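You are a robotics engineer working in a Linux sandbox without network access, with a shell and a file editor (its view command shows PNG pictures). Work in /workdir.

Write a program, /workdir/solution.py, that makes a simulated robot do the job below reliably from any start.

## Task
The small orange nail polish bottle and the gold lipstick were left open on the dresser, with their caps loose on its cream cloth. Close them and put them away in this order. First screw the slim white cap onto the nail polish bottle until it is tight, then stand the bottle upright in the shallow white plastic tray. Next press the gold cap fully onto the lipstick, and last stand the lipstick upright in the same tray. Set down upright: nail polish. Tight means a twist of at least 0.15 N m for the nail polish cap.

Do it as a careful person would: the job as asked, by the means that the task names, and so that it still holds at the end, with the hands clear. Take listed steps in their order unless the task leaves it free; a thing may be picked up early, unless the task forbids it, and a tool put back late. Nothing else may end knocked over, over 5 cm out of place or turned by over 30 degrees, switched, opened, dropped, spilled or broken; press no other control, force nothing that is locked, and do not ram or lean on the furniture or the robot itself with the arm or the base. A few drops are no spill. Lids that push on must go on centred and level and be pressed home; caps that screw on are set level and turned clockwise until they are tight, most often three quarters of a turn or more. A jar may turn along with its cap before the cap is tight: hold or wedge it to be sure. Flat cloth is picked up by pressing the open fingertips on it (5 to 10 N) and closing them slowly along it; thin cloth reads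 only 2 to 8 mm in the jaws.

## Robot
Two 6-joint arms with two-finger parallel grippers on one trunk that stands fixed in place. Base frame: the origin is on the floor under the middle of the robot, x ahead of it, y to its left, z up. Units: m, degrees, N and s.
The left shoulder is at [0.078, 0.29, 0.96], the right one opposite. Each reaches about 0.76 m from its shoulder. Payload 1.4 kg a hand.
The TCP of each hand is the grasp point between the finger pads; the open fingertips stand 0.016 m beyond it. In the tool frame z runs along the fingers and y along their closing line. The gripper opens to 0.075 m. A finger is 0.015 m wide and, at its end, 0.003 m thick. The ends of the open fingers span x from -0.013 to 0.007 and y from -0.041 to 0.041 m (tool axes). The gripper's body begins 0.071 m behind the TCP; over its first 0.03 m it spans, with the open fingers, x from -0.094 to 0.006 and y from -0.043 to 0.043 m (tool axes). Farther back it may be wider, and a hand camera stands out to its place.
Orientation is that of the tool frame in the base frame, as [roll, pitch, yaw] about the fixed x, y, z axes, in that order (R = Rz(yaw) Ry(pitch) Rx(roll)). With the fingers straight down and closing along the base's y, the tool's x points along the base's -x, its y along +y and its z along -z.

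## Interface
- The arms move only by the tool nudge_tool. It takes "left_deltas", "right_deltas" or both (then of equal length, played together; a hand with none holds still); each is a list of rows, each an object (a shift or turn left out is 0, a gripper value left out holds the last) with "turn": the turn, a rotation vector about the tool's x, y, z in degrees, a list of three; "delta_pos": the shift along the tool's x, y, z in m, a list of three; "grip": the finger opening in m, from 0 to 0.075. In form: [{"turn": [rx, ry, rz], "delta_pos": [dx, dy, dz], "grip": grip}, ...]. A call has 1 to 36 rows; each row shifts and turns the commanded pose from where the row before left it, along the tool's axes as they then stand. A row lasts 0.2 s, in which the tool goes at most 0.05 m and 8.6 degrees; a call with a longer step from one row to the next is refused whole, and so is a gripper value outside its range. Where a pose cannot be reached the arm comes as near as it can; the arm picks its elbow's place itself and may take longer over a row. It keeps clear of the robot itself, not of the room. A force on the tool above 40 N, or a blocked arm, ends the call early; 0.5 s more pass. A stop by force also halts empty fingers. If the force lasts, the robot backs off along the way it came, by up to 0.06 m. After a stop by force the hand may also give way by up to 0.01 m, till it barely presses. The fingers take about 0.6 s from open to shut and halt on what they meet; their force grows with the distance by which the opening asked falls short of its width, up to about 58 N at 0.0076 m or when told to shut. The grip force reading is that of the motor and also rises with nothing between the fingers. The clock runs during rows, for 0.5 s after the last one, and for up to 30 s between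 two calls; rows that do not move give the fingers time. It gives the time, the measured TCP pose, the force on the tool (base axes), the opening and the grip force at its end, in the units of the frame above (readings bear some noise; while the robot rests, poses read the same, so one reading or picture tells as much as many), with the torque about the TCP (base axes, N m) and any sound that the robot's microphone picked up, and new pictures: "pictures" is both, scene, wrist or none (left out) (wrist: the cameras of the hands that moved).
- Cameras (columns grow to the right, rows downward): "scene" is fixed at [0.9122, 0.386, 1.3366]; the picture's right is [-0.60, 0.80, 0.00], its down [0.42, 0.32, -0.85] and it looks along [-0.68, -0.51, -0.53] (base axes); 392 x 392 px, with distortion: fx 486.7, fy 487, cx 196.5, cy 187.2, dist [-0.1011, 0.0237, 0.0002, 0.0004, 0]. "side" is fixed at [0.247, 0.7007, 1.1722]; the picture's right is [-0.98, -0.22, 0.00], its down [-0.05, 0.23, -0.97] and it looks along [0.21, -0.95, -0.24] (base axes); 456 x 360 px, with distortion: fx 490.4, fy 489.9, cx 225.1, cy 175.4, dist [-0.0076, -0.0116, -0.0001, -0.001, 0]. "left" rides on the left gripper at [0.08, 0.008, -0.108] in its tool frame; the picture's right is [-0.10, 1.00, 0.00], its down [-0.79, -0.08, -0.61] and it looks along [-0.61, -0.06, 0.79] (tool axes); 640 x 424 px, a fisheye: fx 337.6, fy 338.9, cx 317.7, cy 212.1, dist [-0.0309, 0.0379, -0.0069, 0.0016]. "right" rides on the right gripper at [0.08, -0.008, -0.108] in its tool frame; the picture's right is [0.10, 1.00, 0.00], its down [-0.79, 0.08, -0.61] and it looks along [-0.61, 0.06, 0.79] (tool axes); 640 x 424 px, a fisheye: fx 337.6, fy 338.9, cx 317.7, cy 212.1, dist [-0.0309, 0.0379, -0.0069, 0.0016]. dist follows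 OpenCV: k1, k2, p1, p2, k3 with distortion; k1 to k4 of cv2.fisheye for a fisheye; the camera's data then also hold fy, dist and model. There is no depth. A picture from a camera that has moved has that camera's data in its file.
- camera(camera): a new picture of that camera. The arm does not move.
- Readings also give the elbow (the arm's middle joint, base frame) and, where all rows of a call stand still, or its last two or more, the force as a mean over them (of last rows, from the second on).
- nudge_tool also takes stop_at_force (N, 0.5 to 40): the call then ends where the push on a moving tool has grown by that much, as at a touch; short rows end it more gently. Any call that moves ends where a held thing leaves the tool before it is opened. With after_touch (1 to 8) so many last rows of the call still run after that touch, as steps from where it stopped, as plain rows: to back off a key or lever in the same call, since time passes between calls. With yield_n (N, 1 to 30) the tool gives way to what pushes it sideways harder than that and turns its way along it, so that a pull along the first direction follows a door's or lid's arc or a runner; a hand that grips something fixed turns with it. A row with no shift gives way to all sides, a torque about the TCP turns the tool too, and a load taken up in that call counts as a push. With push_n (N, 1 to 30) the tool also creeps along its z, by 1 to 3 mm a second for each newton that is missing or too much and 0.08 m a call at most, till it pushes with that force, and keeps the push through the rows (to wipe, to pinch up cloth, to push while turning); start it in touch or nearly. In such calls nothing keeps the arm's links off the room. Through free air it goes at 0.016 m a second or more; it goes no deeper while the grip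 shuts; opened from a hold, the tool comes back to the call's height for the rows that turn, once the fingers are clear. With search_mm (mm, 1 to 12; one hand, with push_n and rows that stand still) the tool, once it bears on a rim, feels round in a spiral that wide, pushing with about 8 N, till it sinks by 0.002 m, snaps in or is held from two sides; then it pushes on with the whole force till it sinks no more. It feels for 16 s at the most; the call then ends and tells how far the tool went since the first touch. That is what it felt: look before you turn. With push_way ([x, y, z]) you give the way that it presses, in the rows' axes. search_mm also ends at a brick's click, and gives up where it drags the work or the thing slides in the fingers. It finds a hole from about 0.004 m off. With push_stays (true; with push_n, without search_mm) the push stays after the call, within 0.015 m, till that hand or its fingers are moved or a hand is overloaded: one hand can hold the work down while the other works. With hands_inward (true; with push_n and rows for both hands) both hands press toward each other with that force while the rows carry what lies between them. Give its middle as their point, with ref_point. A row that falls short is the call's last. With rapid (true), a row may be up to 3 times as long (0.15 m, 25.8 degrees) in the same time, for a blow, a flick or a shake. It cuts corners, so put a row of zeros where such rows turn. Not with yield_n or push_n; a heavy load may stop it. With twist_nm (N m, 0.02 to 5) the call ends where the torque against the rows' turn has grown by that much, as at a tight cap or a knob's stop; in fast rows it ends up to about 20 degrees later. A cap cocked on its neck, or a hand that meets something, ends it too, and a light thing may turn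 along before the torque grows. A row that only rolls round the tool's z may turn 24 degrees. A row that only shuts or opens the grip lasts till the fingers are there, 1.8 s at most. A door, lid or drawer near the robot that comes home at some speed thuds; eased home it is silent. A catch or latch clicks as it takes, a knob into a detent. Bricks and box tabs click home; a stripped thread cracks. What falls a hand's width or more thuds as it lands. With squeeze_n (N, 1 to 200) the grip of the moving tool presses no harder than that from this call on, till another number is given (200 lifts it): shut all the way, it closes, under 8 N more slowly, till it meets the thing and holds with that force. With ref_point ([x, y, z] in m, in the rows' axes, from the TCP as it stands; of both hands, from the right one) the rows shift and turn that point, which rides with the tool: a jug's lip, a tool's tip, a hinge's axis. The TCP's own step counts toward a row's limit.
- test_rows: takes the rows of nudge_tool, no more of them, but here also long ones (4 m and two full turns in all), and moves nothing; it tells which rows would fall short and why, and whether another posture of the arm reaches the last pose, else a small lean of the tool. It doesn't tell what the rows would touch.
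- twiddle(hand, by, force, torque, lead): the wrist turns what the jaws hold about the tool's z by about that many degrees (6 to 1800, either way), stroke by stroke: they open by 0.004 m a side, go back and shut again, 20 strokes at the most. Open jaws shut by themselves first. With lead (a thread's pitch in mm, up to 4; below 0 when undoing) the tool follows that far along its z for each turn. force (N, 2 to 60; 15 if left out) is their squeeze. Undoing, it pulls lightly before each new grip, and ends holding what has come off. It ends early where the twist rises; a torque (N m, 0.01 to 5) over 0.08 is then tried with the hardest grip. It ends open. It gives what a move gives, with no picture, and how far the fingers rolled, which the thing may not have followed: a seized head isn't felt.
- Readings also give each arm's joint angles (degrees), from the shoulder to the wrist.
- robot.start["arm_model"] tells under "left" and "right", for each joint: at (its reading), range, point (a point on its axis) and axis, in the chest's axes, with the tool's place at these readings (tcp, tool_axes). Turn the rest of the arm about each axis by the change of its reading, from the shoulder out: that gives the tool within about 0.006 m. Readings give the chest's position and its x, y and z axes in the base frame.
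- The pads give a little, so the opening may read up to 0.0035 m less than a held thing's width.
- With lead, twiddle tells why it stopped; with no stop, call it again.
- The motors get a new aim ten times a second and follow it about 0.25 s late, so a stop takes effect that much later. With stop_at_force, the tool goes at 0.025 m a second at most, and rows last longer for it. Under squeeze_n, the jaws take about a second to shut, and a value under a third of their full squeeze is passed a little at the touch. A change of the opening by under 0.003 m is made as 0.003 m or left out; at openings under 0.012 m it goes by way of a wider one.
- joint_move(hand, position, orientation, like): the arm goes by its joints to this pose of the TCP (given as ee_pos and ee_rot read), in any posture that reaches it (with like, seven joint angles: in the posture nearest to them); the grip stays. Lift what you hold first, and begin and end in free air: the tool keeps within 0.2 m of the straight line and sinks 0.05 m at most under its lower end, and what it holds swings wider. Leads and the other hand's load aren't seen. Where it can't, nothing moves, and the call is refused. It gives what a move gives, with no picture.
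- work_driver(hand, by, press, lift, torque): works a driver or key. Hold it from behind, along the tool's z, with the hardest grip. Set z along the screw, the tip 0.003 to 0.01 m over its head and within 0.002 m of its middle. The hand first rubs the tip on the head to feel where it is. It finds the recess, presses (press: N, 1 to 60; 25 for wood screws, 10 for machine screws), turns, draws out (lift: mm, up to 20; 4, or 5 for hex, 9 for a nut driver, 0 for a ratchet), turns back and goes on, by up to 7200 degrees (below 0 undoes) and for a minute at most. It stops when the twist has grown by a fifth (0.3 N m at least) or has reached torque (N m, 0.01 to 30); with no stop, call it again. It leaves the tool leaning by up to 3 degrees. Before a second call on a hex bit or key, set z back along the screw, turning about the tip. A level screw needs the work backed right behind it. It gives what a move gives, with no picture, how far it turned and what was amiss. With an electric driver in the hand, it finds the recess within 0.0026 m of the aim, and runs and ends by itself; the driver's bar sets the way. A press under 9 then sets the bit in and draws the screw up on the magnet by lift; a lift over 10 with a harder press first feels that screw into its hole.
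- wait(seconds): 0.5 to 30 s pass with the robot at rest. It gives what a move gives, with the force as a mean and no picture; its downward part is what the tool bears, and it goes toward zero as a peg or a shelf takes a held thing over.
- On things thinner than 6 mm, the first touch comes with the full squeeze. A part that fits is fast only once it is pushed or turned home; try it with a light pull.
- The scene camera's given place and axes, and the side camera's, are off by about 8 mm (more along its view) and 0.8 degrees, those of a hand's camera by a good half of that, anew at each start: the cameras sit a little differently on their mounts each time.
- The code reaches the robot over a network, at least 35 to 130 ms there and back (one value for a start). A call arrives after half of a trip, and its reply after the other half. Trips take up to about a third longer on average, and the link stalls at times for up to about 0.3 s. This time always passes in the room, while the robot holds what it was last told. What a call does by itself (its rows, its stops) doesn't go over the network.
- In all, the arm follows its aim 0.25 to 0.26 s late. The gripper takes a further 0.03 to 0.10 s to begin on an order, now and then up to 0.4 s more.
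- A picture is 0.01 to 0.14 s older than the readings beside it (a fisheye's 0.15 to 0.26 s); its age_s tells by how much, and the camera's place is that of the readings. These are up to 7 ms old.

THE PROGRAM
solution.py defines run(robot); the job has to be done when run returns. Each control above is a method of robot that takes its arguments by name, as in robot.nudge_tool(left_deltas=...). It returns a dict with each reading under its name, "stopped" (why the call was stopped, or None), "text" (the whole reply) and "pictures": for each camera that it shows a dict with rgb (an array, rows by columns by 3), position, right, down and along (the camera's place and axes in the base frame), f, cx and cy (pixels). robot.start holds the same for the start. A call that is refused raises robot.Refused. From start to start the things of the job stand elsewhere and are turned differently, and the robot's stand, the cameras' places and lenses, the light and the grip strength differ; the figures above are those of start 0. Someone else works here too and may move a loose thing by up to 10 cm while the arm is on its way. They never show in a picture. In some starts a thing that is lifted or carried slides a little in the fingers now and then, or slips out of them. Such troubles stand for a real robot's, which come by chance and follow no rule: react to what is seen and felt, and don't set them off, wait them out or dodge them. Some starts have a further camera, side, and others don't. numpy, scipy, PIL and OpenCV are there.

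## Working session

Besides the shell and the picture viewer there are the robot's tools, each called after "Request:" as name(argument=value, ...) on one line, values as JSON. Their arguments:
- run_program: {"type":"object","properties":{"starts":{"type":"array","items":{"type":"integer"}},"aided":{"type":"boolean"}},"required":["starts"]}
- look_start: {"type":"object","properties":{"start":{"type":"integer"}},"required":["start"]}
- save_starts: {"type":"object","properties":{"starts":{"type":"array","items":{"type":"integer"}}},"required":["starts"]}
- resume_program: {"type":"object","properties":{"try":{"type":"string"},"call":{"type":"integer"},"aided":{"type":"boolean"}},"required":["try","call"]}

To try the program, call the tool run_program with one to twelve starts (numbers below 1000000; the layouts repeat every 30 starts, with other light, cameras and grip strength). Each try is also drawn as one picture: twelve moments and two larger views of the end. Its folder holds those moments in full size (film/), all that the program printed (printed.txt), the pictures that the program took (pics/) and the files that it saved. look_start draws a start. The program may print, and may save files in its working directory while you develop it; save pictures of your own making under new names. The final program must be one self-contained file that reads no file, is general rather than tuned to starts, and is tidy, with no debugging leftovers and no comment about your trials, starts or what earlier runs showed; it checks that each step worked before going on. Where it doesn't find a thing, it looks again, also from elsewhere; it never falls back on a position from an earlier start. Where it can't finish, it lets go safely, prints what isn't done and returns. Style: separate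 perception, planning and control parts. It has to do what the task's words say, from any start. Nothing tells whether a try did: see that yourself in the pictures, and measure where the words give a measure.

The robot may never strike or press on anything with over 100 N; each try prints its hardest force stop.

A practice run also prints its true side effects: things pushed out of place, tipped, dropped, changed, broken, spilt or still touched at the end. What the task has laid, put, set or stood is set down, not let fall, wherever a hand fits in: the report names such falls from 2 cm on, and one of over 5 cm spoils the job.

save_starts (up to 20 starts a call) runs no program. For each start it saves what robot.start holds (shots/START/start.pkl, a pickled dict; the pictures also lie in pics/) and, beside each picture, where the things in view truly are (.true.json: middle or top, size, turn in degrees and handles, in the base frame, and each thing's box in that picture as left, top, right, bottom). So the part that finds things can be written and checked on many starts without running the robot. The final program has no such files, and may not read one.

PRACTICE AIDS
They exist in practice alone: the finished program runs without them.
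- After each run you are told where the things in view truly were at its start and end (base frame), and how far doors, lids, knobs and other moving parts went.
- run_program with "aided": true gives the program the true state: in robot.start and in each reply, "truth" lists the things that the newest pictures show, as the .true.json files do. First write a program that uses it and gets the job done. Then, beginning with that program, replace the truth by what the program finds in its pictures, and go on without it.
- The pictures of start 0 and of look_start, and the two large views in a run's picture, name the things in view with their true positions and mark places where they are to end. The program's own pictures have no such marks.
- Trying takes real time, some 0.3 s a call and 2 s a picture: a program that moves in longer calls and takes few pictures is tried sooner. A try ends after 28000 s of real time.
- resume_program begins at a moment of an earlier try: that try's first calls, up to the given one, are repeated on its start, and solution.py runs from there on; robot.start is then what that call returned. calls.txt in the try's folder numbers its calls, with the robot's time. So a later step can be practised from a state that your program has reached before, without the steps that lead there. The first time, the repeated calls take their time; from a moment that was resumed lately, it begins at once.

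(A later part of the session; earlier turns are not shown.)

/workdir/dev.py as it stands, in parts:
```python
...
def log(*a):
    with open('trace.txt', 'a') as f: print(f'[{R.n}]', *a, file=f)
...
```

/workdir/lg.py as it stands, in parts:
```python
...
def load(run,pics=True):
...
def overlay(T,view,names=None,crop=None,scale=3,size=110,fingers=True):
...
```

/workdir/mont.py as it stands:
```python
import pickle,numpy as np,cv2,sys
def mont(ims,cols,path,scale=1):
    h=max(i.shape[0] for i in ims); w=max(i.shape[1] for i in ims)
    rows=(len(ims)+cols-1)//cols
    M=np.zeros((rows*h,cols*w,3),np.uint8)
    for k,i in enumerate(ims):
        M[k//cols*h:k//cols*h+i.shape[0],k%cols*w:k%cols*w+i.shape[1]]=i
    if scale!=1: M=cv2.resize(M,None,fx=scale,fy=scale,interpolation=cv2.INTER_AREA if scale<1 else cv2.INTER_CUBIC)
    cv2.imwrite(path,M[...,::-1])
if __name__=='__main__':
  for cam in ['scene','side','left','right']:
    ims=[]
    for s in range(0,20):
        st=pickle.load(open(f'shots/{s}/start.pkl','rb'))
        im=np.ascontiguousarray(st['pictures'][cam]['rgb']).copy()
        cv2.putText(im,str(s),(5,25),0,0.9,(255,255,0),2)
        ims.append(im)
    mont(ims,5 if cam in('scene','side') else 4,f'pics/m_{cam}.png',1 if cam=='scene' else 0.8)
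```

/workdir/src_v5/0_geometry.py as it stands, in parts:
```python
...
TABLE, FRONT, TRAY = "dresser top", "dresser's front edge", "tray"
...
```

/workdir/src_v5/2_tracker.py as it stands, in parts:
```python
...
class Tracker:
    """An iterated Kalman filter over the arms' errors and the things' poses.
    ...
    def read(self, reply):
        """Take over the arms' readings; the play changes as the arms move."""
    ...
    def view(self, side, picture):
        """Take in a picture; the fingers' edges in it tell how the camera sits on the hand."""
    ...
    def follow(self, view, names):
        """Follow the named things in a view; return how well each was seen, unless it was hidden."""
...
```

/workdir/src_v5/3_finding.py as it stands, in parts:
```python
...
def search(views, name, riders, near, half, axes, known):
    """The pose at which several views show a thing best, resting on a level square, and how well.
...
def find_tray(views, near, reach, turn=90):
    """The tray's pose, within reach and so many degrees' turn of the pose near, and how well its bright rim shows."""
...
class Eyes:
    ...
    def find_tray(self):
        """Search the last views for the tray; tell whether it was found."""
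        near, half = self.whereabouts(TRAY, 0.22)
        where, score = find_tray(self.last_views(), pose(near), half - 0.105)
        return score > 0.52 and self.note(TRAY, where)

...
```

Request:
run_program(starts=[245,246,247,248,249,250,251,252,253,254,255,256], aided=true)

```text
start 245: the program ran to its end; ended at 365 s after 246 calls; force stops 0; side effects: none; picture: runs/039_start245/film.png
truly, at the start (base frame, m): nail polish middle [0.475, 0.013, 0.824], turned -119.0 degrees; pod tray top [0.38, -0.104, 0.806], turned 39.0 degrees; lipstick middle [0.544, -0.068, 0.835], turned 141.0 degrees; music box winding key middle [0.377, -0.208, 0.842], turned to -0.0 degrees (shut 0.0, open 360.0); pod tray middle [0.38, -0.104, 0.819], turned 39.0 degrees; music box swan middle [0.446, -0.248, 0.915], turned to 0.1 degrees (shut 0.0, open 360.0); music box middle [0.447, -0.25, 0.835], turned -121.0 degrees; nail polish cap middle [0.602, 0.099, 0.818], turned -51.0 degrees; silk flower basket middle [0.568, -0.268, 0.961], turned -51.0 degrees
truly, at the end (base frame, m): nail polish middle [0.353, -0.13, 0.828], turned -99.0 degrees; pod tray top [0.38, -0.104, 0.806], turned 39.0 degrees; lipstick middle [0.409, -0.086, 0.839], turned 130.0 degrees; nail polish cap middle [0.353, -0.13, 0.859], turned 48.0 degrees; music box winding key middle [0.377, -0.208, 0.842], turned to -0.0 degrees (shut 0.0, open 360.0); music box swan middle [0.446, -0.248, 0.915], turned to 0.1 degrees (shut 0.0, open 360.0); lipstick cap middle [0.409, -0.086, 0.855], turned -74.0 degrees; pod tray middle [0.38, -0.104, 0.819], turned 39.0 degrees; music box middle [0.447, -0.25, 0.835], turned -121.0 degrees; silk flower basket middle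 [0.568, -0.268, 0.961], turned -51.0 degrees
truly, parts that move: music box winding key turns from 0 (shut) to 360 (open) degrees: -0 at the start, -0 to -0 on the way, -0 at the end; music box swan turns from 0 (shut) to 360 (open) degrees: 0.1 at the start, 0.1 to 0.1 on the way, 0.1 at the end; dresser lamp knob turns from 0 (shut) to 90 (open) degrees: 0 at the start, 0 to 0 on the way, 0 at the end; dresser top right drawer slides from 0 (shut) to 349 (open) mm: 0 at the start, 0 to 0 on the way, 0 at the end; dresser top left drawer slides from 0 (shut) to 349 (open) mm: 0 at the start, 0 to 0 on the way, 0 at the end
Done.
calls 246 cpu 33

start 246: the program ran to its end; ended at 440 s after 279 calls; force stops 0; side effects: none; picture: runs/039_start246/film.png
truly, at the start (base frame, m): nail polish middle [0.474, -0.018, 0.824], turned 49.0 degrees; pod tray top [0.402, -0.145, 0.806], turned 43.0 degrees; lipstick middle [0.572, -0.072, 0.835], turned 108.0 degrees; music box winding key middle [0.407, -0.249, 0.842], turned to -0.0 degrees (shut 0.0, open 360.0); music box swan middle [0.478, -0.283, 0.915], turned to 0.1 degrees (shut 0.0, open 360.0); pod tray middle [0.402, -0.145, 0.819], turned 43.0 degrees; music box middle [0.479, -0.285, 0.835], turned -117.0 degrees; silk flower basket middle [0.602, -0.293, 0.961], turned -47.0 degrees; nail polish cap middle [0.605, 0.076, 0.818], turned -47.0 degrees
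truly, at the end (base frame, m): nail polish middle [0.375, -0.172, 0.828], turned 71.0 degrees; pod tray top [0.402, -0.145, 0.806], turned 43.0 degrees; lipstick middle [0.429, -0.122, 0.839], turned 94.0 degrees; nail polish cap middle [0.375, -0.172, 0.859], turned 48.0 degrees; music box winding key middle [0.407, -0.249, 0.842], turned to -0.0 degrees (shut 0.0, open 360.0); lipstick cap middle [0.429, -0.122, 0.855], turned -69.0 degrees; pod tray middle [0.402, -0.145, 0.819], turned 43.0 degrees; music box swan middle [0.478, -0.283, 0.915], turned to 0.1 degrees (shut 0.0, open 360.0); music box middle [0.479, -0.285, 0.835], turned -117.0 degrees; silk flower basket middle [0.602, -0.293, 0.961], turned -47.0 degrees
truly, parts that move: music box winding key turns from 0 (shut) to 360 (open) degrees: -0 at the start, -0 to -0 on the way, -0 at the end; music box swan turns from 0 (shut) to 360 (open) degrees: 0.1 at the start, 0.1 to 0.1 on the way, 0.1 at the end; dresser lamp knob turns from 0 (shut) to 90 (open) degrees: 0 at the start, 0 to 0 on the way, 0 at the end; dresser top right drawer slides from 0 (shut) to 349 (open) mm: 0 at the start, 0 to 0 on the way, 0 at the end; dresser top left drawer slides from 0 (shut) to 349 (open) mm: 0 at the start, 0 to 0 on the way, 0 at the end
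Done.
calls 279 cpu 36

start 247: the program ran to its end; ended at 386 s after 257 calls; force stops 0; side effects: none; picture: runs/039_start247/film.png
truly, at the start (base frame, m): nail polish middle [0.504, 0.094, 0.824], turned -174.0 degrees; pod tray top [0.388, -0.049, 0.806], turned 48.0 degrees; lipstick middle [0.532, 0.001, 0.835], turned 139.0 degrees; music box winding key middle [0.402, -0.151, 0.842], turned to -0.0 degrees (shut 0.0, open 360.0); pod tray middle [0.388, -0.049, 0.819], turned 48.0 degrees; music box swan middle [0.476, -0.18, 0.915], turned to 0.1 degrees (shut 0.0, open 360.0); music box middle [0.477, -0.182, 0.835], turned -112.0 degrees; nail polish cap middle [0.574, 0.188, 0.818], turned -42.0 degrees; lipstick cap middle [0.648, 0.121, 0.824], turned -42.0 degrees; silk flower basket middle [0.6, -0.18, 0.961], turned -42.0 degrees
truly, at the end (base frame, m): nail polish middle [0.363, -0.077, 0.828], turned -158.0 degrees; pod tray top [0.388, -0.049, 0.806], turned 48.0 degrees; lipstick middle [0.416, -0.025, 0.839], turned 128.0 degrees; nail polish cap middle [0.363, -0.077, 0.859], turned 56.0 degrees; music box winding key middle [0.402, -0.151, 0.842], turned to -0.0 degrees (shut 0.0, open 360.0); music box swan middle [0.476, -0.18, 0.915], turned to 0.1 degrees (shut 0.0, open 360.0); pod tray middle [0.388, -0.049, 0.819], turned 48.0 degrees; lipstick cap middle [0.416, -0.025, 0.855], turned -66.0 degrees; music box middle [0.477, -0.182, 0.835], turned -112.0 degrees; silk flower basket middle [0.6, -0.18, 0.961], turned -42.0 degrees
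truly, parts that move: music box winding key turns from 0 (shut) to 360 (open) degrees: -0 at the start, -0 to -0 on the way, -0 at the end; music box swan turns from 0 (shut) to 360 (open) degrees: 0.1 at the start, 0.1 to 0.1 on the way, 0.1 at the end; dresser lamp knob turns from 0 (shut) to 90 (open) degrees: 0 at the start, 0 to 0 on the way, 0 at the end; dresser top right drawer slides from 0 (shut) to 349 (open) mm: 0 at the start, 0 to 0 on the way, 0 at the end
Done.
calls 257 cpu 35

start 248: the program ran to its end; ended at 394 s after 263 calls; force stops 0; side effects: none; picture: runs/039_start248/film.png
truly, at the start (base frame, m): nail polish middle [0.525, 0.06, 0.824], turned -152.0 degrees; pod tray top [0.371, -0.064, 0.806], turned 40.0 degrees; lipstick middle [0.553, -0.025, 0.835], turned 119.0 degrees; music box winding key middle [0.398, -0.16, 0.842], turned to -0.0 degrees (shut 0.0, open 360.0); pod tray middle [0.371, -0.064, 0.819], turned 40.0 degrees; music box swan middle [0.467, -0.199, 0.915], turned to 0.1 degrees (shut 0.0, open 360.0); music box middle [0.468, -0.201, 0.835], turned -120.0 degrees; silk flower basket middle [0.59, -0.217, 0.961], turned -50.0 degrees; nail polish cap middle [0.618, 0.151, 0.818], turned -50.0 degrees
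truly, at the end (base frame, m): nail polish middle [0.345, -0.088, 0.828], turned -134.0 degrees; pod tray top [0.371, -0.065, 0.806], turned 40.0 degrees; lipstick middle [0.403, -0.045, 0.839], turned 106.0 degrees; nail polish cap middle [0.345, -0.088, 0.859], turned 57.0 degrees; music box winding key middle [0.398, -0.16, 0.842], turned to 0.0 degrees (shut 0.0, open 360.0); music box swan middle [0.467, -0.199, 0.915], turned to 0.1 degrees (shut 0.0, open 360.0); lipstick cap middle [0.403, -0.045, 0.855], turned -76.0 degrees; pod tray middle [0.371, -0.065, 0.819], turned 40.0 degrees; music box middle [0.468, -0.201, 0.835], turned -120.0 degrees; silk flower basket middle [0.59, -0.217, 0.961], turned -50.0 degrees
truly, parts that move: music box winding key turns from 0 (shut) to 360 (open) degrees: -0 at the start, -0 to -0 on the way, 0 at the end; music box swan turns from 0 (shut) to 360 (open) degrees: 0.1 at the start, 0.1 to 0.1 on the way, 0.1 at the end; dresser lamp knob turns from 0 (shut) to 90 (open) degrees: 0 at the start, 0 to 0 on the way, 0 at the end; dresser top right drawer slides from 0 (shut) to 349 (open) mm: 0 at the start, 0 to 0 on the way, 0 at the end
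Done.
calls 263 cpu 34

start 249: the program ran to its end; ended at 393 s after 244 calls; force stops 0; side effects: none; picture: runs/039_start249/film.png
truly, at the start (base frame, m): nail polish middle [0.49, 0.057, 0.824], turned 22.0 degrees; pod tray top [0.407, -0.062, 0.806], turned 50.0 degrees; lipstick middle [0.586, -0.004, 0.835], turned -40.0 degrees; music box winding key middle [0.424, -0.164, 0.842], turned to -0.0 degrees (shut 0.0, open 360.0); pod tray middle [0.407, -0.062, 0.819], turned 50.0 degrees; music box swan middle [0.499, -0.19, 0.915], turned to 0.1 degrees (shut 0.0, open 360.0); music box middle [0.5, -0.192, 0.835], turned -110.0 degrees; nail polish cap middle [0.584, 0.181, 0.818], turned -40.0 degrees; silk flower basket middle [0.623, -0.186, 0.961], turned -40.0 degrees; lipstick cap middle [0.661, 0.116, 0.824], turned -40.0 degrees
truly, at the end (base frame, m): nail polish middle [0.385, -0.094, 0.828], turned 62.0 degrees; pod tray top [0.407, -0.062, 0.806], turned 50.0 degrees; lipstick middle [0.434, -0.037, 0.839], turned -52.0 degrees; nail polish cap middle [0.385, -0.094, 0.859], turned 76.0 degrees; music box winding key middle [0.424, -0.164, 0.842], turned to -0.0 degrees (shut 0.0, open 360.0); music box swan middle [0.498, -0.19, 0.915], turned to 0.1 degrees (shut 0.0, open 360.0); pod tray middle [0.407, -0.062, 0.819], turned 50.0 degrees; lipstick cap middle [0.434, -0.037, 0.855], turned -63.0 degrees; music box middle [0.5, -0.192, 0.835], turned -110.0 degrees; silk flower basket middle [0.623, -0.186, 0.961], turned -40.0 degrees
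truly, parts that move: music box winding key turns from 0 (shut) to 360 (open) degrees: -0 at the start, -0 to -0 on the way, -0 at the end; music box swan turns from 0 (shut) to 360 (open) degrees: 0.1 at the start, 0.1 to 0.1 on the way, 0.1 at the end; dresser lamp knob turns from 0 (shut) to 90 (open) degrees: 0 at the start, 0 to 0 on the way, 0 at the end; dresser top right drawer slides from 0 (shut) to 349 (open) mm: 0 at the start, 0 to 0 on the way, 0 at the end; dresser top left drawer slides from 0 (shut) to 349 (open) mm: 0 at the start, 0 to 0 on the way, 0 at the end
Done.
calls 244 cpu 36

start 250: the program ran to its end; ended at 413 s after 276 calls; force stops 0; side effects: none; picture: runs/039_start250/film.png
truly, at the start (base frame, m): nail polish middle [0.493, 0.047, 0.824], turned 39.0 degrees; pod tray top [0.4, -0.107, 0.806], turned 50.0 degrees; lipstick middle [0.556, -0.039, 0.835], turned -54.0 degrees; pod tray middle [0.4, -0.107, 0.819], turned 50.0 degrees; music box winding key middle [0.417, -0.209, 0.842], turned to -0.0 degrees (shut 0.0, open 360.0); music box swan middle [0.492, -0.235, 0.915], turned to 0.1 degrees (shut 0.0, open 360.0); music box middle [0.493, -0.237, 0.835], turned -110.0 degrees; nail polish cap middle [0.576, 0.136, 0.818], turned -40.0 degrees; lipstick cap middle [0.653, 0.072, 0.824], turned -40.0 degrees
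truly, at the end (base frame, m): nail polish middle [0.378, -0.136, 0.828], turned 61.0 degrees; pod tray top [0.4, -0.107, 0.806], turned 50.0 degrees; lipstick middle [0.425, -0.083, 0.839], turned -65.0 degrees; nail polish cap middle [0.378, -0.136, 0.859], turned 61.0 degrees; music box winding key middle [0.417, -0.209, 0.842], turned to 0.0 degrees (shut 0.0, open 360.0); lipstick cap middle [0.425, -0.083, 0.855], turned -64.0 degrees; pod tray middle [0.4, -0.107, 0.819], turned 50.0 degrees; music box swan middle [0.492, -0.235, 0.915], turned to 0.1 degrees (shut 0.0, open 360.0); music box middle [0.494, -0.237, 0.835], turned -110.0 degrees; silk flower basket middle [0.617, -0.23, 0.961], turned -40.0 degrees
truly, parts that move: music box winding key turns from 0 (shut) to 360 (open) degrees: -0 at the start, -0 to -0 on the way, 0 at the end; music box swan turns from 0 (shut) to 360 (open) degrees: 0.1 at the start, 0.1 to 0.1 on the way, 0.1 at the end; dresser lamp knob turns from 0 (shut) to 90 (open) degrees: 0 at the start, 0 to 0 on the way, 0 at the end; dresser top right drawer slides from 0 (shut) to 349 (open) mm: 0 at the start, 0 to 0 on the way, 0 at the end; dresser top left drawer slides from 0 (shut) to 349 (open) mm: 0 at the start, 0 to 0 on the way, 0 at the end
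Done.
calls 276 cpu 36

start 251: the program ran to its end; ended at 342 s after 221 calls; force stops 0; side effects: none; picture: runs/039_start251/film.png
truly, at the start (base frame, m): nail polish middle [0.522, 0.093, 0.824], turned -176.0 degrees; pod tray top [0.393, -0.037, 0.806], turned 48.0 degrees; lipstick middle [0.574, 0.015, 0.835], turned -42.0 degrees; music box winding key middle [0.406, -0.139, 0.842], turned to -0.0 degrees (shut 0.0, open 360.0); pod tray middle [0.393, -0.037, 0.819], turned 48.0 degrees; music box swan middle [0.48, -0.168, 0.915], turned to 0.1 degrees (shut 0.0, open 360.0); music box middle [0.481, -0.17, 0.835], turned -112.0 degrees; nail polish cap middle [0.579, 0.199, 0.818], turned -42.0 degrees; lipstick cap middle [0.653, 0.132, 0.824], turned -42.0 degrees; silk flower basket middle [0.604, -0.169, 0.961], turned -42.0 degrees
truly, at the end (base frame, m): nail polish middle [0.369, -0.066, 0.828], turned -166.0 degrees; lipstick middle [0.418, -0.012, 0.839], turned -54.0 degrees; nail polish cap middle [0.369, -0.066, 0.859], turned 49.0 degrees; music box winding key middle [0.406, -0.139, 0.842], turned to -0.0 degrees (shut 0.0, open 360.0); music box swan middle [0.48, -0.168, 0.915], turned to 0.1 degrees (shut 0.0, open 360.0); pod tray middle [0.393, -0.037, 0.819], turned 48.0 degrees; lipstick cap middle [0.418, -0.012, 0.855], turned -65.0 degrees; music box middle [0.481, -0.17, 0.835], turned -112.0 degrees; silk flower basket middle [0.604, -0.169, 0.961], turned -42.0 degrees
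truly, parts that move: music box winding key turns from 0 (shut) to 360 (open) degrees: -0 at the start, -0 to -0 on the way, -0 at the end; music box swan turns from 0 (shut) to 360 (open) degrees: 0.1 at the start, 0.1 to 0.1 on the way, 0.1 at the end; dresser lamp knob turns from 0 (shut) to 90 (open) degrees: 0 at the start, 0 to 0 on the way, 0 at the end; dresser top right drawer slides from 0 (shut) to 349 (open) mm: 0 at the start, 0 to 0 on the way, 0 at the end
Done.
calls 221 cpu 35

start 252: the program ran to its end; ended at 512 s after 321 calls; force stops 0; side effects: none; picture: runs/039_start252/film.png
truly, at the start (base frame, m): nail polish middle [0.475, -0.058, 0.824], turned 153.0 degrees; pod tray top [0.384, -0.169, 0.806], turned 40.0 degrees; lipstick middle [0.571, -0.143, 0.835], turned -50.0 degrees; music box winding key middle [0.383, -0.272, 0.842], turned to -0.0 degrees (shut 0.0, open 360.0); pod tray middle [0.384, -0.169, 0.819], turned 40.0 degrees; music box swan middle [0.452, -0.311, 0.915], turned to 0.1 degrees (shut 0.0, open 360.0); music box middle [0.453, -0.313, 0.835], turned -120.0 degrees; silk flower basket middle [0.575, -0.329, 0.961], turned -50.0 degrees; nail polish cap middle [0.602, 0.039, 0.818], turned -50.0 degrees
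truly, at the end (base frame, m): nail polish middle [0.36, -0.196, 0.828], turned 168.0 degrees; pod tray top [0.384, -0.169, 0.806], turned 40.0 degrees; lipstick middle [0.415, -0.148, 0.839], turned -66.0 degrees; nail polish cap middle [0.36, -0.196, 0.859], turned 44.0 degrees; music box winding key middle [0.383, -0.272, 0.842], turned to 0.0 degrees (shut 0.0, open 360.0); lipstick cap middle [0.415, -0.148, 0.855], turned -73.0 degrees; pod tray middle [0.384, -0.169, 0.819], turned 40.0 degrees; music box swan middle [0.452, -0.311, 0.915], turned to 0.1 degrees (shut 0.0, open 360.0); music box middle [0.453, -0.313, 0.835], turned -120.0 degrees; silk flower basket middle [0.575, -0.329, 0.961], turned -50.0 degrees
truly, parts that move: music box winding key turns from 0 (shut) to 360 (open) degrees: -0 at the start, -0 to -0 on the way, 0 at the end; music box swan turns from 0 (shut) to 360 (open) degrees: 0.1 at the start, 0.1 to 0.1 on the way, 0.1 at the end; dresser lamp knob turns from 0 (shut) to 90 (open) degrees: 0 at the start, 0 to 0 on the way, 0 at the end; dresser top right drawer slides from 0 (shut) to 349 (open) mm: 0 at the start, 0 to 0 on the way, 0 at the end; dresser top left drawer slides from 0 (shut) to 349 (open) mm: 0 at the start, 0 to 0 on the way, 0 at the end
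Done.
calls 321 cpu 39

start 253: the program ran to its end; ended at 414 s after 245 calls; force stops 0; side effects: none; picture: runs/039_start253/film.png
truly, at the start (base frame, m): nail polish middle [0.459, -0.013, 0.824], turned -129.0 degrees; pod tray top [0.398, -0.118, 0.806], turned 45.0 degrees; lipstick middle [0.582, -0.077, 0.835], turned -45.0 degrees; music box winding key middle [0.406, -0.222, 0.842], turned to -0.0 degrees (shut 0.0, open 360.0); pod tray middle [0.398, -0.118, 0.819], turned 45.0 degrees; music box swan middle [0.478, -0.255, 0.915], turned to 0.1 degrees (shut 0.0, open 360.0); music box middle [0.479, -0.256, 0.835], turned -115.0 degrees; silk flower basket middle [0.602, -0.262, 0.961], turned -45.0 degrees; nail polish cap middle [0.597, 0.107, 0.818], turned -45.0 degrees; lipstick cap middle [0.668, 0.036, 0.824], turned -45.0 degrees
truly, at the end (base frame, m): nail polish middle [0.376, -0.148, 0.828], turned -85.0 degrees; pod tray top [0.398, -0.118, 0.806], turned 45.0 degrees; lipstick middle [0.427, -0.095, 0.839], turned -56.0 degrees; nail polish cap middle [0.376, -0.148, 0.859], turned 72.0 degrees; music box winding key middle [0.406, -0.222, 0.842], turned to 0.0 degrees (shut 0.0, open 360.0); lipstick cap middle [0.427, -0.095, 0.855], turned -68.0 degrees; pod tray middle [0.398, -0.118, 0.819], turned 45.0 degrees; music box swan middle [0.478, -0.255, 0.915], turned to 0.1 degrees (shut 0.0, open 360.0); music box middle [0.479, -0.257, 0.835], turned -115.0 degrees; silk flower basket middle [0.602, -0.262, 0.961], turned -45.0 degrees
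truly, parts that move: music box winding key turns from 0 (shut) to 360 (open) degrees: -0 at the start, -0 to -0 on the way, 0 at the end; music box swan turns from 0 (shut) to 360 (open) degrees: 0.1 at the start, 0.1 to 0.1 on the way, 0.1 at the end; dresser lamp knob turns from 0 (shut) to 90 (open) degrees: 0 at the start, 0 to 0 on the way, 0 at the end; dresser top right drawer slides from 0 (shut) to 349 (open) mm: 0 at the start, 0 to 0 on the way, 0 at the end; dresser top left drawer slides from 0 (shut) to 349 (open) mm: 0 at the start, 0 to 0 on the way, 0 at the end
Done.
calls 245 cpu 37

start 254: the program ran to its end; ended at 397 s after 254 calls; force stops 0; side effects: none; picture: runs/039_start254/film.png
truly, at the start (base frame, m): nail polish middle [0.54, -0.01, 0.824], turned 135.0 degrees; pod tray top [0.412, -0.127, 0.806], turned 44.0 degrees; lipstick middle [0.597, -0.089, 0.835], turned -46.0 degrees; pod tray middle [0.412, -0.127, 0.819], turned 44.0 degrees; music box winding key middle [0.418, -0.23, 0.842], turned to -0.0 degrees (shut 0.0, open 360.0); music box swan middle [0.489, -0.264, 0.915], turned to 0.1 degrees (shut 0.0, open 360.0); music box middle [0.49, -0.266, 0.835], turned -116.0 degrees; nail polish cap middle [0.616, 0.095, 0.818], turned -46.0 degrees
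truly, at the end (base frame, m): nail polish middle [0.388, -0.156, 0.828], turned 149.0 degrees; pod tray top [0.412, -0.127, 0.806], turned 44.0 degrees; lipstick middle [0.442, -0.105, 0.839], turned -57.0 degrees; nail polish cap middle [0.388, -0.156, 0.859], turned 48.0 degrees; music box winding key middle [0.418, -0.23, 0.842], turned to 0.0 degrees (shut 0.0, open 360.0); lipstick cap middle [0.442, -0.105, 0.855], turned -66.0 degrees; pod tray middle [0.412, -0.127, 0.819], turned 44.0 degrees; music box swan middle [0.489, -0.265, 0.915], turned to 0.1 degrees (shut 0.0, open 360.0); music box middle [0.49, -0.266, 0.835], turned -116.0 degrees; silk flower basket middle [0.613, -0.274, 0.961], turned -46.0 degrees
truly, parts that move: music box winding key turns from 0 (shut) to 360 (open) degrees: -0 at the start, -0 to -0 on the way, 0 at the end; music box swan turns from 0 (shut) to 360 (open) degrees: 0.1 at the start, 0.1 to 0.1 on the way, 0.1 at the end; dresser lamp knob turns from 0 (shut) to 90 (open) degrees: 0 at the start, 0 to 0 on the way, 0 at the end; dresser top right drawer slides from 0 (shut) to 349 (open) mm: 0 at the start, 0 to 0 on the way, 0 at the end
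Done.
calls 254 cpu 35

start 255: the program ran to its end; ended at 381 s after 257 calls; force stops 0; side effects: none; picture: runs/039_start255/film.png
truly, at the start (base frame, m): nail polish middle [0.483, 0.072, 0.824], turned 8.0 degrees; pod tray top [0.423, -0.043, 0.806], turned 47.0 degrees; lipstick middle [0.605, 0.007, 0.835], turned -43.0 degrees; music box winding key middle [0.434, -0.146, 0.842], turned to -0.0 degrees (shut 0.0, open 360.0); pod tray middle [0.423, -0.043, 0.819], turned 47.0 degrees; music box swan middle [0.508, -0.175, 0.915], turned to 0.1 degrees (shut 0.0, open 360.0); music box middle [0.509, -0.177, 0.835], turned -113.0 degrees; nail polish cap middle [0.612, 0.191, 0.818], turned -43.0 degrees; silk flower basket middle [0.632, -0.177, 0.961], turned -43.0 degrees
truly, at the end (base frame, m): nail polish middle [0.394, -0.069, 0.828], turned 38.0 degrees; pod tray top [0.423, -0.043, 0.806], turned 47.0 degrees; lipstick middle [0.448, -0.02, 0.839], turned -55.0 degrees; nail polish cap middle [0.394, -0.069, 0.859], turned 62.0 degrees; music box winding key middle [0.434, -0.146, 0.842], turned to 0.0 degrees (shut 0.0, open 360.0); music box swan middle [0.508, -0.175, 0.915], turned to 0.1 degrees (shut 0.0, open 360.0); pod tray middle [0.423, -0.043, 0.819], turned 47.0 degrees; lipstick cap middle [0.448, -0.02, 0.855], turned -67.0 degrees; music box middle [0.509, -0.177, 0.835], turned -113.0 degrees; silk flower basket middle [0.632, -0.177, 0.961], turned -43.0 degrees
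truly, parts that move: music box winding key turns from 0 (shut) to 360 (open) degrees: -0 at the start, -0 to -0 on the way, 0 at the end; music box swan turns from 0 (shut) to 360 (open) degrees: 0.1 at the start, 0.1 to 0.1 on the way, 0.1 at the end; dresser lamp knob turns from 0 (shut) to 90 (open) degrees: 0 at the start, 0 to 0 on the way, 0 at the end; dresser top right drawer slides from 0 (shut) to 349 (open) mm: 0 at the start, 0 to 0 on the way, 0 at the end; dresser top left drawer slides from 0 (shut) to 349 (open) mm: 0 at the start, 0 to 0 on the way, 0 at the end
Done.
calls 257 cpu 34

start 256: the program ran to its end; ended at 752 s after 485 calls; force stops 0; side effects: none; picture: runs/039_start256/film.png
truly, at the start (base frame, m): nail polish middle [0.467, 0.05, 0.824], turned 105.0 degrees; pod tray top [0.362, -0.075, 0.806], turned -145.0 degrees; lipstick middle [0.568, -0.029, 0.835], turned -50.0 degrees; music box winding key middle [0.381, -0.16, 0.842], turned to -0.0 degrees (shut 0.0, open 360.0); music box swan middle [0.451, -0.198, 0.915], turned to 0.1 degrees (shut 0.0, open 360.0); pod tray middle [0.362, -0.075, 0.819], turned -145.0 degrees; music box middle [0.452, -0.2, 0.835], turned -120.0 degrees; silk flower basket middle [0.574, -0.215, 0.961], turned -50.0 degrees; nail polish cap middle [0.597, 0.153, 0.818], turned -50.0 degrees
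truly, at the end (base frame, m): nail polish middle [0.335, -0.095, 0.828], turned -47.0 degrees; pod tray top [0.362, -0.075, 0.806], turned -145.0 degrees; lipstick middle [0.461, 0.042, 0.835], turned -64.0 degrees; nail polish cap middle [0.335, -0.095, 0.859], turned -122.0 degrees; music box winding key middle [0.381, -0.16, 0.842], turned to 0.0 degrees (shut 0.0, open 360.0); music box swan middle [0.451, -0.198, 0.915], turned to 0.1 degrees (shut 0.0, open 360.0); pod tray middle [0.362, -0.075, 0.819], turned -145.0 degrees; music box middle [0.452, -0.2, 0.835], turned -120.0 degrees; lipstick cap middle [0.461, 0.042, 0.851], turned -80.0 degrees; silk flower basket middle [0.574, -0.215, 0.961], turned -50.0 degrees
truly, parts that move: music box winding key turns from 0 (shut) to 360 (open) degrees: -0 at the start, -0 to -0 on the way, 0 at the end; music box swan turns from 0 (shut) to 360 (open) degrees: 0.1 at the start, 0.1 to 0.1 on the way, 0.1 at the end; dresser lamp knob turns from 0 (shut) to 90 (open) degrees: 0 at the start, 0 to 0 on the way, 0 at the end; dresser top right drawer slides from 0 (shut) to 349 (open) mm: 0 at the start, 0 to 0 on the way, 0 at the end
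Trying to screw the white cap tight: stopped in row 7 (left hand): the held thing left the tool; the commanded pose is now the measured one
Trying to stand the lipstick in the tray: cannot find the tray
Trying to stand the lipstick in the tray: cannot find the tray
Trying to stand the lipstick in the tray: cannot find the tray
Trying to stand the lipstick in the tray: cannot find the tray
Trying to stand the lipstick in the tray: cannot find the tray
Trying to stand the lipstick in the tray: cannot find the tray
Trying to stand the lipstick in the tray: cannot find the tray
Not done: stand the lipstick in the tray.
calls 485 cpu 106
```

```bash
cd /workdir && grep "tray [0-9]\|== " runs/039_start256/trace.txt | head -32 | cut -c1-120; cat > t9.py <<'EOF'
from lg import *
from mont import mont
import re
st=pickle.load(open('shots/16/start.pkl','rb'))
L=load('039_start256'); by={l[0]:l for l in L}
ns=[int(m) for m in re.findall(r'\[(\d+)\]    tray \d',open('runs/039_start256/trace.txt').read())][:9]
ims=[]
for n in ns:
    o=by[n][3]; (side,p),=o['pictures'].items(); T=Tracker(st); T.__dict__.update(o['tracker']); v=T.view(side,p)
    if TRAY not in T.things: continue
    ims.append(overlay(T,v,crop=(320,212),scale=0.8,size=640))
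    w,s=find_tray([v],T[TRAY],0.014,5); w2,s2=find_tray([v],T[TRAY],0.11,30); print(n,side,s,s2,v.tint)
mont(ims[:6],3,'pics/a.png')
EOF
OMP_NUM_THREADS=1 python3 t9.py
```

```text
[0] == survey cpu 1
[9]    tray 4 0.90 [350. -74. 802.] ([0.362, -0.075, 0.819], 9)
[11] == cap_bottle cpu 6
[40] == screw cpu 11
[58] == get_clear cpu 15
[60] == get_clear cpu 15
[65] == screw cpu 15
[79] == stand_up cpu 24
[206] == stow_bottle cpu 39
[228]    tray 1 0.67 [347. -82. 800.] ([0.362, -0.075, 0.819], 228)
[228]    tray 1 0.67 [347. -82. 800.] ([0.362, -0.075, 0.819], 228)
[231]    tray 1 0.75 [347. -82. 800.] ([0.362, -0.075, 0.819], 231)
[231]    tray 1 0.75 [347. -82. 800.] ([0.362, -0.075, 0.819], 231)
[237] == cap_lipstick cpu 45
[279] == press cpu 51
[289] == stow_lipstick cpu 51
[291]    tray 1 0.27 [349. -81. 800.] ([0.362, -0.075, 0.819], 291)
[291]    tray 1 0.28 [270.  -4. 799.] ([0.362, -0.075, 0.819], 291)
[295]    tray 1 0.30 [347. -82. 800.] ([0.362, -0.075, 0.819], 295)
[295] == get_clear cpu 54
[296] == get_clear cpu 55
[298] == stow_lipstick cpu 55
[300]    tray 1 0.31 [349. -81. 800.] ([0.362, -0.075, 0.819], 300)
[300]    tray 1 0.31 [349. -81. 800.] ([0.362, -0.075, 0.819], 300)
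[304]    tray 1 0.28 [324. -93. 800.] ([0.362, -0.075, 0.819], 304)
[304] == get_clear cpu 58
[305] == get_clear cpu 59
[318] == stow_lipstick cpu 62
[335]    tray 1 0.34 [348. -83. 800.] ([0.362, -0.075, 0.819], 335)
[335]    tray 1 0.34 [348. -83. 800.] ([0.362, -0.075, 0.819], 335)
[339]    tray 1 0.28 [324. -93. 800.] ([0.362, -0.075, 0.819], 339)
[339] == get_clear cpu 67
228 left 0.6764779 0.6764779 [1.   0.93 0.86]
228 left 0.6764779 0.6764779 [1.   0.93 0.86]
231 left 0.74481326 0.74481326 [1.   0.93 0.86]
231 left 0.74481326 0.74481326 [1.   0.93 0.86]
291 right 0.26687837 0.2789428 [1.   0.98 0.92]
291 right 0.26687837 0.2789428 [1.   0.98 0.92]
295 right 0.30841818 0.30841818 [1.   0.98 0.92]
300 right 0.3042327 0.30437654 [1.   0.98 0.92]
```

View /workdir/pics/a.png

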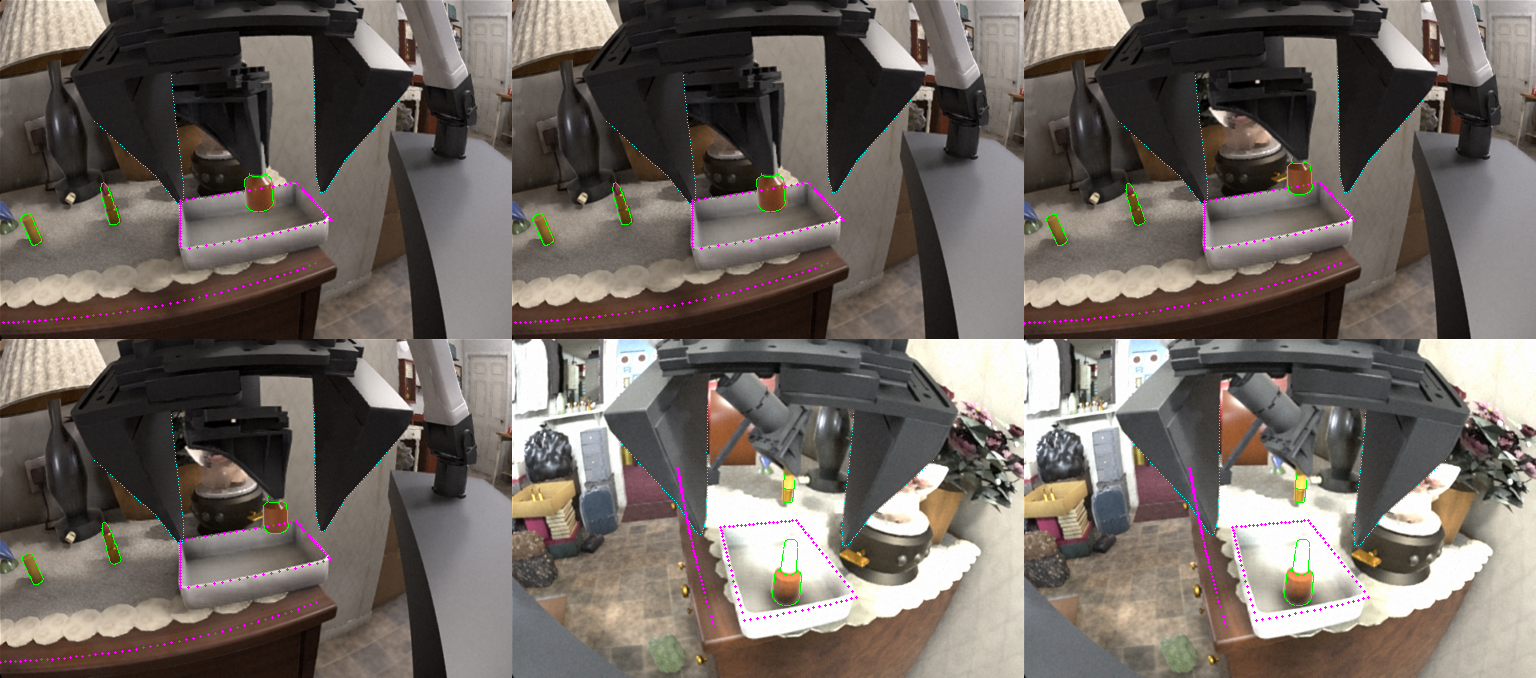

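```bash
cd /workdir && ls runs/039_start256/pics | head -12; cat > t10.py <<'EOF'
import glob,cv2,re,numpy as np
best={}
for d in sorted(glob.glob('runs/0[2-9]*_start*')):
    if d<'runs/026': continue
    s=int(re.search(r'start(\d+)',d).group(1))
    for side,k in (('left',1),('right',1)):
        fs=sorted(glob.glob(d+f'/pics/*_{side}.png'))
        if len(fs)>8 and (s,side) not in best:
            out=[]
            for f in fs[1:5]:
                im=cv2.imread(f); out.append(((im.min(axis=2)>=245).mean(),np.percentile(im.max(axis=2),92)))
            best[s,side]=(*np.mean(out,0).round(3),d[5:])
v=sorted(((b,k) for k,b in best.items()),reverse=True)
print(len(v))
for b,k in v[:16]: print(k[1],*b)
print(np.percentile([b[1] for b,k in v],[0,2,10,25,50,75,90,98]))
for b,k in v[-4:]: print(k[1],*b)
EOF
python3 t10.py
```

```text
000_left.json
000_left.png
000_right.json
000_right.png
000_scene.json
000_scene.png
000_side.json
000_side.png
004_left.json
004_left.png
006_left.json
006_left.png
170
right 0.102 254.25 039_start256
right 0.024 223.25 030_start210
right 0.022 228.5 029_start155
right 0.018 230.25 029_start152
right 0.016 233.25 039_start253
right 0.014 229.0 031_start220
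right 0.013 217.75 031_start216
right 0.013 216.75 028_start146
right 0.013 177.25 039_start248
right 0.011 201.5 029_start149
right 0.011 199.25 028_start143
right 0.01 191.75 031_start214
right 0.01 183.5 039_start245
right 0.01 183.25 034_start226
right 0.009 210.75 038_start242
right 0.009 151.5 035_start232
[138.75  149.19  158.25  165.375 175.75  190.25  205.1   228.81 ]
left 0.0 149.0 026_start7
left 0.0 143.5 036_start236
left 0.0 139.25 030_start200
left 0.0 138.75 029_start150
```

```bash
cd /workdir && cat >> t10.py <<'EOF'
for side in ('left','right'):
    a=np.array([(b[1],cv2.imread(f'runs/{b[2]}/pics/000_{side}.png').mean()) for b,k in v if k[1]==side])
    print(side,np.sort(a[:,0])[-6:],'log sd',np.log(a[:,0]).std(),np.median(a[:,0]),'start mean',np.percentile(a[:,1],[0,10,50,90,100]),np.corrcoef(a.T)[0,1])
from mont import mont
mont([cv2.resize(cv2.imread(f)[...,::-1],None,fx=0.55,fy=0.55) for r in ('039_start256','039_start253','039_start245') for f in (f'runs/{r}/pics/000_left.png',f'runs/{r}/pics/000_right.png',*sorted(glob.glob(f'runs/{r}/pics/*_right.png'))[1:5:3])],4,'pics/a.png')
EOF
python3 t10.py | tail -2
```

```text
left [191.25 192.25 194.25 198.5  206.   214.25] log sd 0.08162290405162594 169.5 start mean [53.07365001 65.83662122 75.98506658 85.12718799 98.18790782] 0.6426471350109016
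right [223.25 228.5  229.   230.25 233.25 254.25] log sd 0.10477295532361941 185.5 start mean [ 69.50097288  78.27011203  86.86541986  98.66676027 147.97611046] 0.60765335383517
```

View /workdir/pics/a.png

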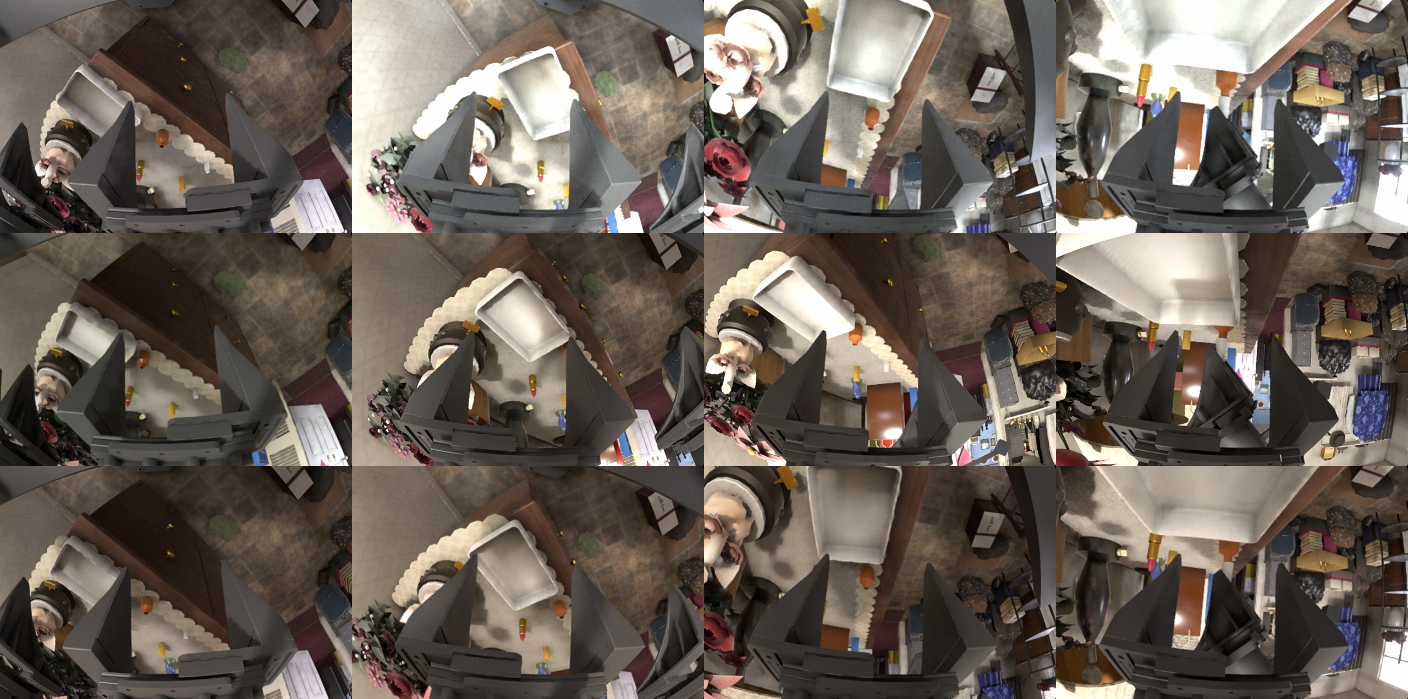

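Request:
save_starts(starts=[1000,1001,1002,1003,1004,1005,1006,1007,1008,1009,1010,1011,1012,1013,1014,1015,1016,1017,1018,1019])

```text
shots/1000: start.pkl, pics/000_scene.true.json, pics/000_right.true.json, pics/000_left.true.json, pics/000_side.true.json
shots/1001: start.pkl, pics/000_scene.true.json, pics/000_right.true.json, pics/000_left.true.json, pics/000_side.true.json
shots/1002: start.pkl, pics/000_scene.true.json, pics/000_right.true.json, pics/000_left.true.json, pics/000_side.true.json
shots/1003: start.pkl, pics/000_scene.true.json, pics/000_right.true.json, pics/000_left.true.json, pics/000_side.true.json
shots/1004: start.pkl, pics/000_scene.true.json, pics/000_right.true.json, pics/000_left.true.json, pics/000_side.true.json
shots/1005: start.pkl, pics/000_scene.true.json, pics/000_right.true.json, pics/000_left.true.json, pics/000_side.true.json
shots/1006: start.pkl, pics/000_scene.true.json, pics/000_right.true.json, pics/000_left.true.json, pics/000_side.true.json
shots/1007: start.pkl, pics/000_scene.true.json, pics/000_right.true.json, pics/000_left.true.json, pics/000_side.true.json
shots/1008: start.pkl, pics/000_scene.true.json, pics/000_right.true.json, pics/000_left.true.json, pics/000_side.true.json
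shots/1009: start.pkl, pics/000_scene.true.json, pics/000_right.true.json, pics/000_left.true.json, pics/000_side.true.json
shots/1010: start.pkl, pics/000_scene.true.json, pics/000_right.true.json, pics/000_left.true.json, pics/000_side.true.json
shots/1011: start.pkl, pics/000_scene.true.json, pics/000_right.true.json, pics/000_left.true.json, pics/000_side.true.json
shots/1012: start.pkl, pics/000_scene.true.json, pics/000_right.true.json, pics/000_left.true.json, pics/000_side.true.json
shots/1013: start.pkl, pics/000_scene.true.json, pics/000_right.true.json, pics/000_left.true.json, pics/000_side.true.json
shots/1014: start.pkl, pics/000_scene.true.json, pics/000_right.true.json, pics/000_left.true.json, pics/000_side.true.json
shots/1015: start.pkl, pics/000_scene.true.json, pics/000_right.true.json, pics/000_left.true.json, pics/000_side.true.json
shots/1016: start.pkl, pics/000_scene.true.json, pics/000_right.true.json, pics/000_left.true.json, pics/000_side.true.json
shots/1017: start.pkl, pics/000_scene.true.json, pics/000_right.true.json, pics/000_left.true.json, pics/000_side.true.json
shots/1018: start.pkl, pics/000_scene.true.json, pics/000_right.true.json, pics/000_left.true.json, pics/000_side.true.json
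shots/1019: start.pkl, pics/000_scene.true.json, pics/000_right.true.json, pics/000_left.true.json, pics/000_side.true.json
```

```bash
cd /workdir; cat > t11.py <<'EOF'
import glob,cv2,re,numpy as np
D={}
for d in glob.glob('shots/*')+glob.glob('runs/0[2-9]*_start*'):
    s=int(re.search(r'(\d+)$',d).group(1))
    if s in D: continue
    try: ims=[cv2.imread(glob.glob(f'{d}/pics/000_{c}.png')[0]).astype(np.float32) for c in ('left','right','scene')]
    except IndexError: continue
    D[s]=[[im.mean(),np.log(im[...,0].mean()/im[...,2].mean()),np.median(np.abs(cv2.Laplacian(im[...,1],-1))),np.percentile(np.abs(cv2.Laplacian(cv2.GaussianBlur(im[...,1],(0,0),0.8),-1)),99)/im.mean()] for im in ims]
S=np.array(list(D)); A=np.array([D[s] for s in S]); print(len(S))
for j,q in enumerate(('mean','blue','grain','sharp')):
  for i,c in enumerate(('left','right','scene')[:3 if j==0 else 2]):
    o=np.argsort(A[:,i,j]); f=lambda ks:' '.join('%d:%.3g'%(S[k],A[k,i,j]) for k in ks)
    print(q,c,f(o[:4]),'| %.3g |'%np.median(A[:,i,j]),f(o[-5:]))
EOF
python3 t11.py
```

```text
143
mean left 7:53.1 1006:54.8 24:59.4 8:59.9 | 75.8 | 234:97.2 23:97.4 4:98 155:98.2 29:99.3
mean right 255:69.5 0:70.2 156:70.9 250:72.8 | 87.3 | 1002:110 1003:111 152:112 155:114 256:148
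mean scene 44:77.2 33:78.2 156:78.4 39:79.1 | 93.2 | 240:109 209:110 10:112 31:114 17:117
blue left 16:-0.41 231:-0.367 128:-0.358 8:-0.338 | -0.234 | 1002:-0.156 216:-0.152 17:-0.152 1011:-0.126 156:-0.048
blue right 32:-0.399 152:-0.385 128:-0.379 11:-0.346 | -0.231 | 227:-0.137 148:-0.136 138:-0.127 216:-0.114 256:-0.103
grain left 1002:2 36:2 2:2 151:2 | 4 | 218:6 1007:6 19:6 1000:6 214:6
grain right 13:2 1008:2 1005:2 1006:2 | 4 | 104:6 228:6 144:6 33:6 243:6
sharp left 178:0.188 224:0.202 0:0.211 36:0.215 | 0.318 | 18:0.417 249:0.419 246:0.424 214:0.443 244:0.464
sharp right 143:0.172 25:0.175 23:0.177 34:0.177 | 0.276 | 44:0.374 5:0.374 153:0.375 253:0.377 33:0.38
```

```bash
cd /workdir && cat > t9.py <<'EOF'
from lg import *
import re
from mont import mont
ims=[]
for f in sorted(glob.glob('runs/039*/trace.txt')):
    ns=sorted({int(m) for m in re.findall(r'\[(\d+)\]    tray 1',open(f).read())})
    L=load(f.split('/')[1]); by={l[0]:l for l in L}; out=[]
    st=pickle.load(open('shots/%d/start.pkl'%(int(re.search(r'start(\d+)',f).group(1))%30),'rb'))
    for n in ns:
        if by[n-1][1]!='camera': continue
        o=by[n-1][3]; (side,p),=o['pictures'].items(); T=Tracker(st); T.__dict__.update(o['tracker']); v=T.view(side,p); T.follow(v,T.solids)
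        w,s=find_tray([v],T[TRAY],0.014,5); w2,s2=find_tray([v],T[TRAY],0.11,30)
        out.append('%s %.2f/%.2f %s'%(side[0],s,s2,((w-T[TRAY])[:2,3]*1e3).round()))
    print(f[5:17],*out)
EOF
OMP_NUM_THREADS=1 python3 t9.py 2>&1 | tail -40
```

```text
039_start245 r 0.71/0.71 [2. 1.] l 0.58/0.58 [-0. -3.]
039_start246 r 0.70/0.70 [0. 3.] l 0.65/0.65 [ 0. -3.]
039_start247 r 0.71/0.71 [ 0. -0.] l 0.59/0.59 [-1. -2.]
039_start248 r 0.70/0.70 [-2. -1.] l 0.53/0.53 [-0. -3.]
039_start249 r 0.70/0.70 [-1.  6.] l 0.59/0.59 [-1. -4.]
039_start250 r 0.70/0.70 [-2.  1.] l 0.63/0.63 [-1. -4.]
039_start251 r 0.73/0.73 [-0.  3.] l 0.57/0.57 [-1. -2.]
039_start252 r 0.70/0.70 [-1.  4.] l 0.63/0.63 [-2. -4.]
039_start253 r 0.71/0.71 [1. 4.] l 0.60/0.60 [-1. -4.]
039_start254 r 0.68/0.68 [2. 4.] l 0.55/0.55 [-0. -6.]
039_start255 r 0.70/0.70 [ 1. -1.] l 0.56/0.56 [-0.  0.]
039_start256 r 0.69/0.69 [-3. -2.]
```

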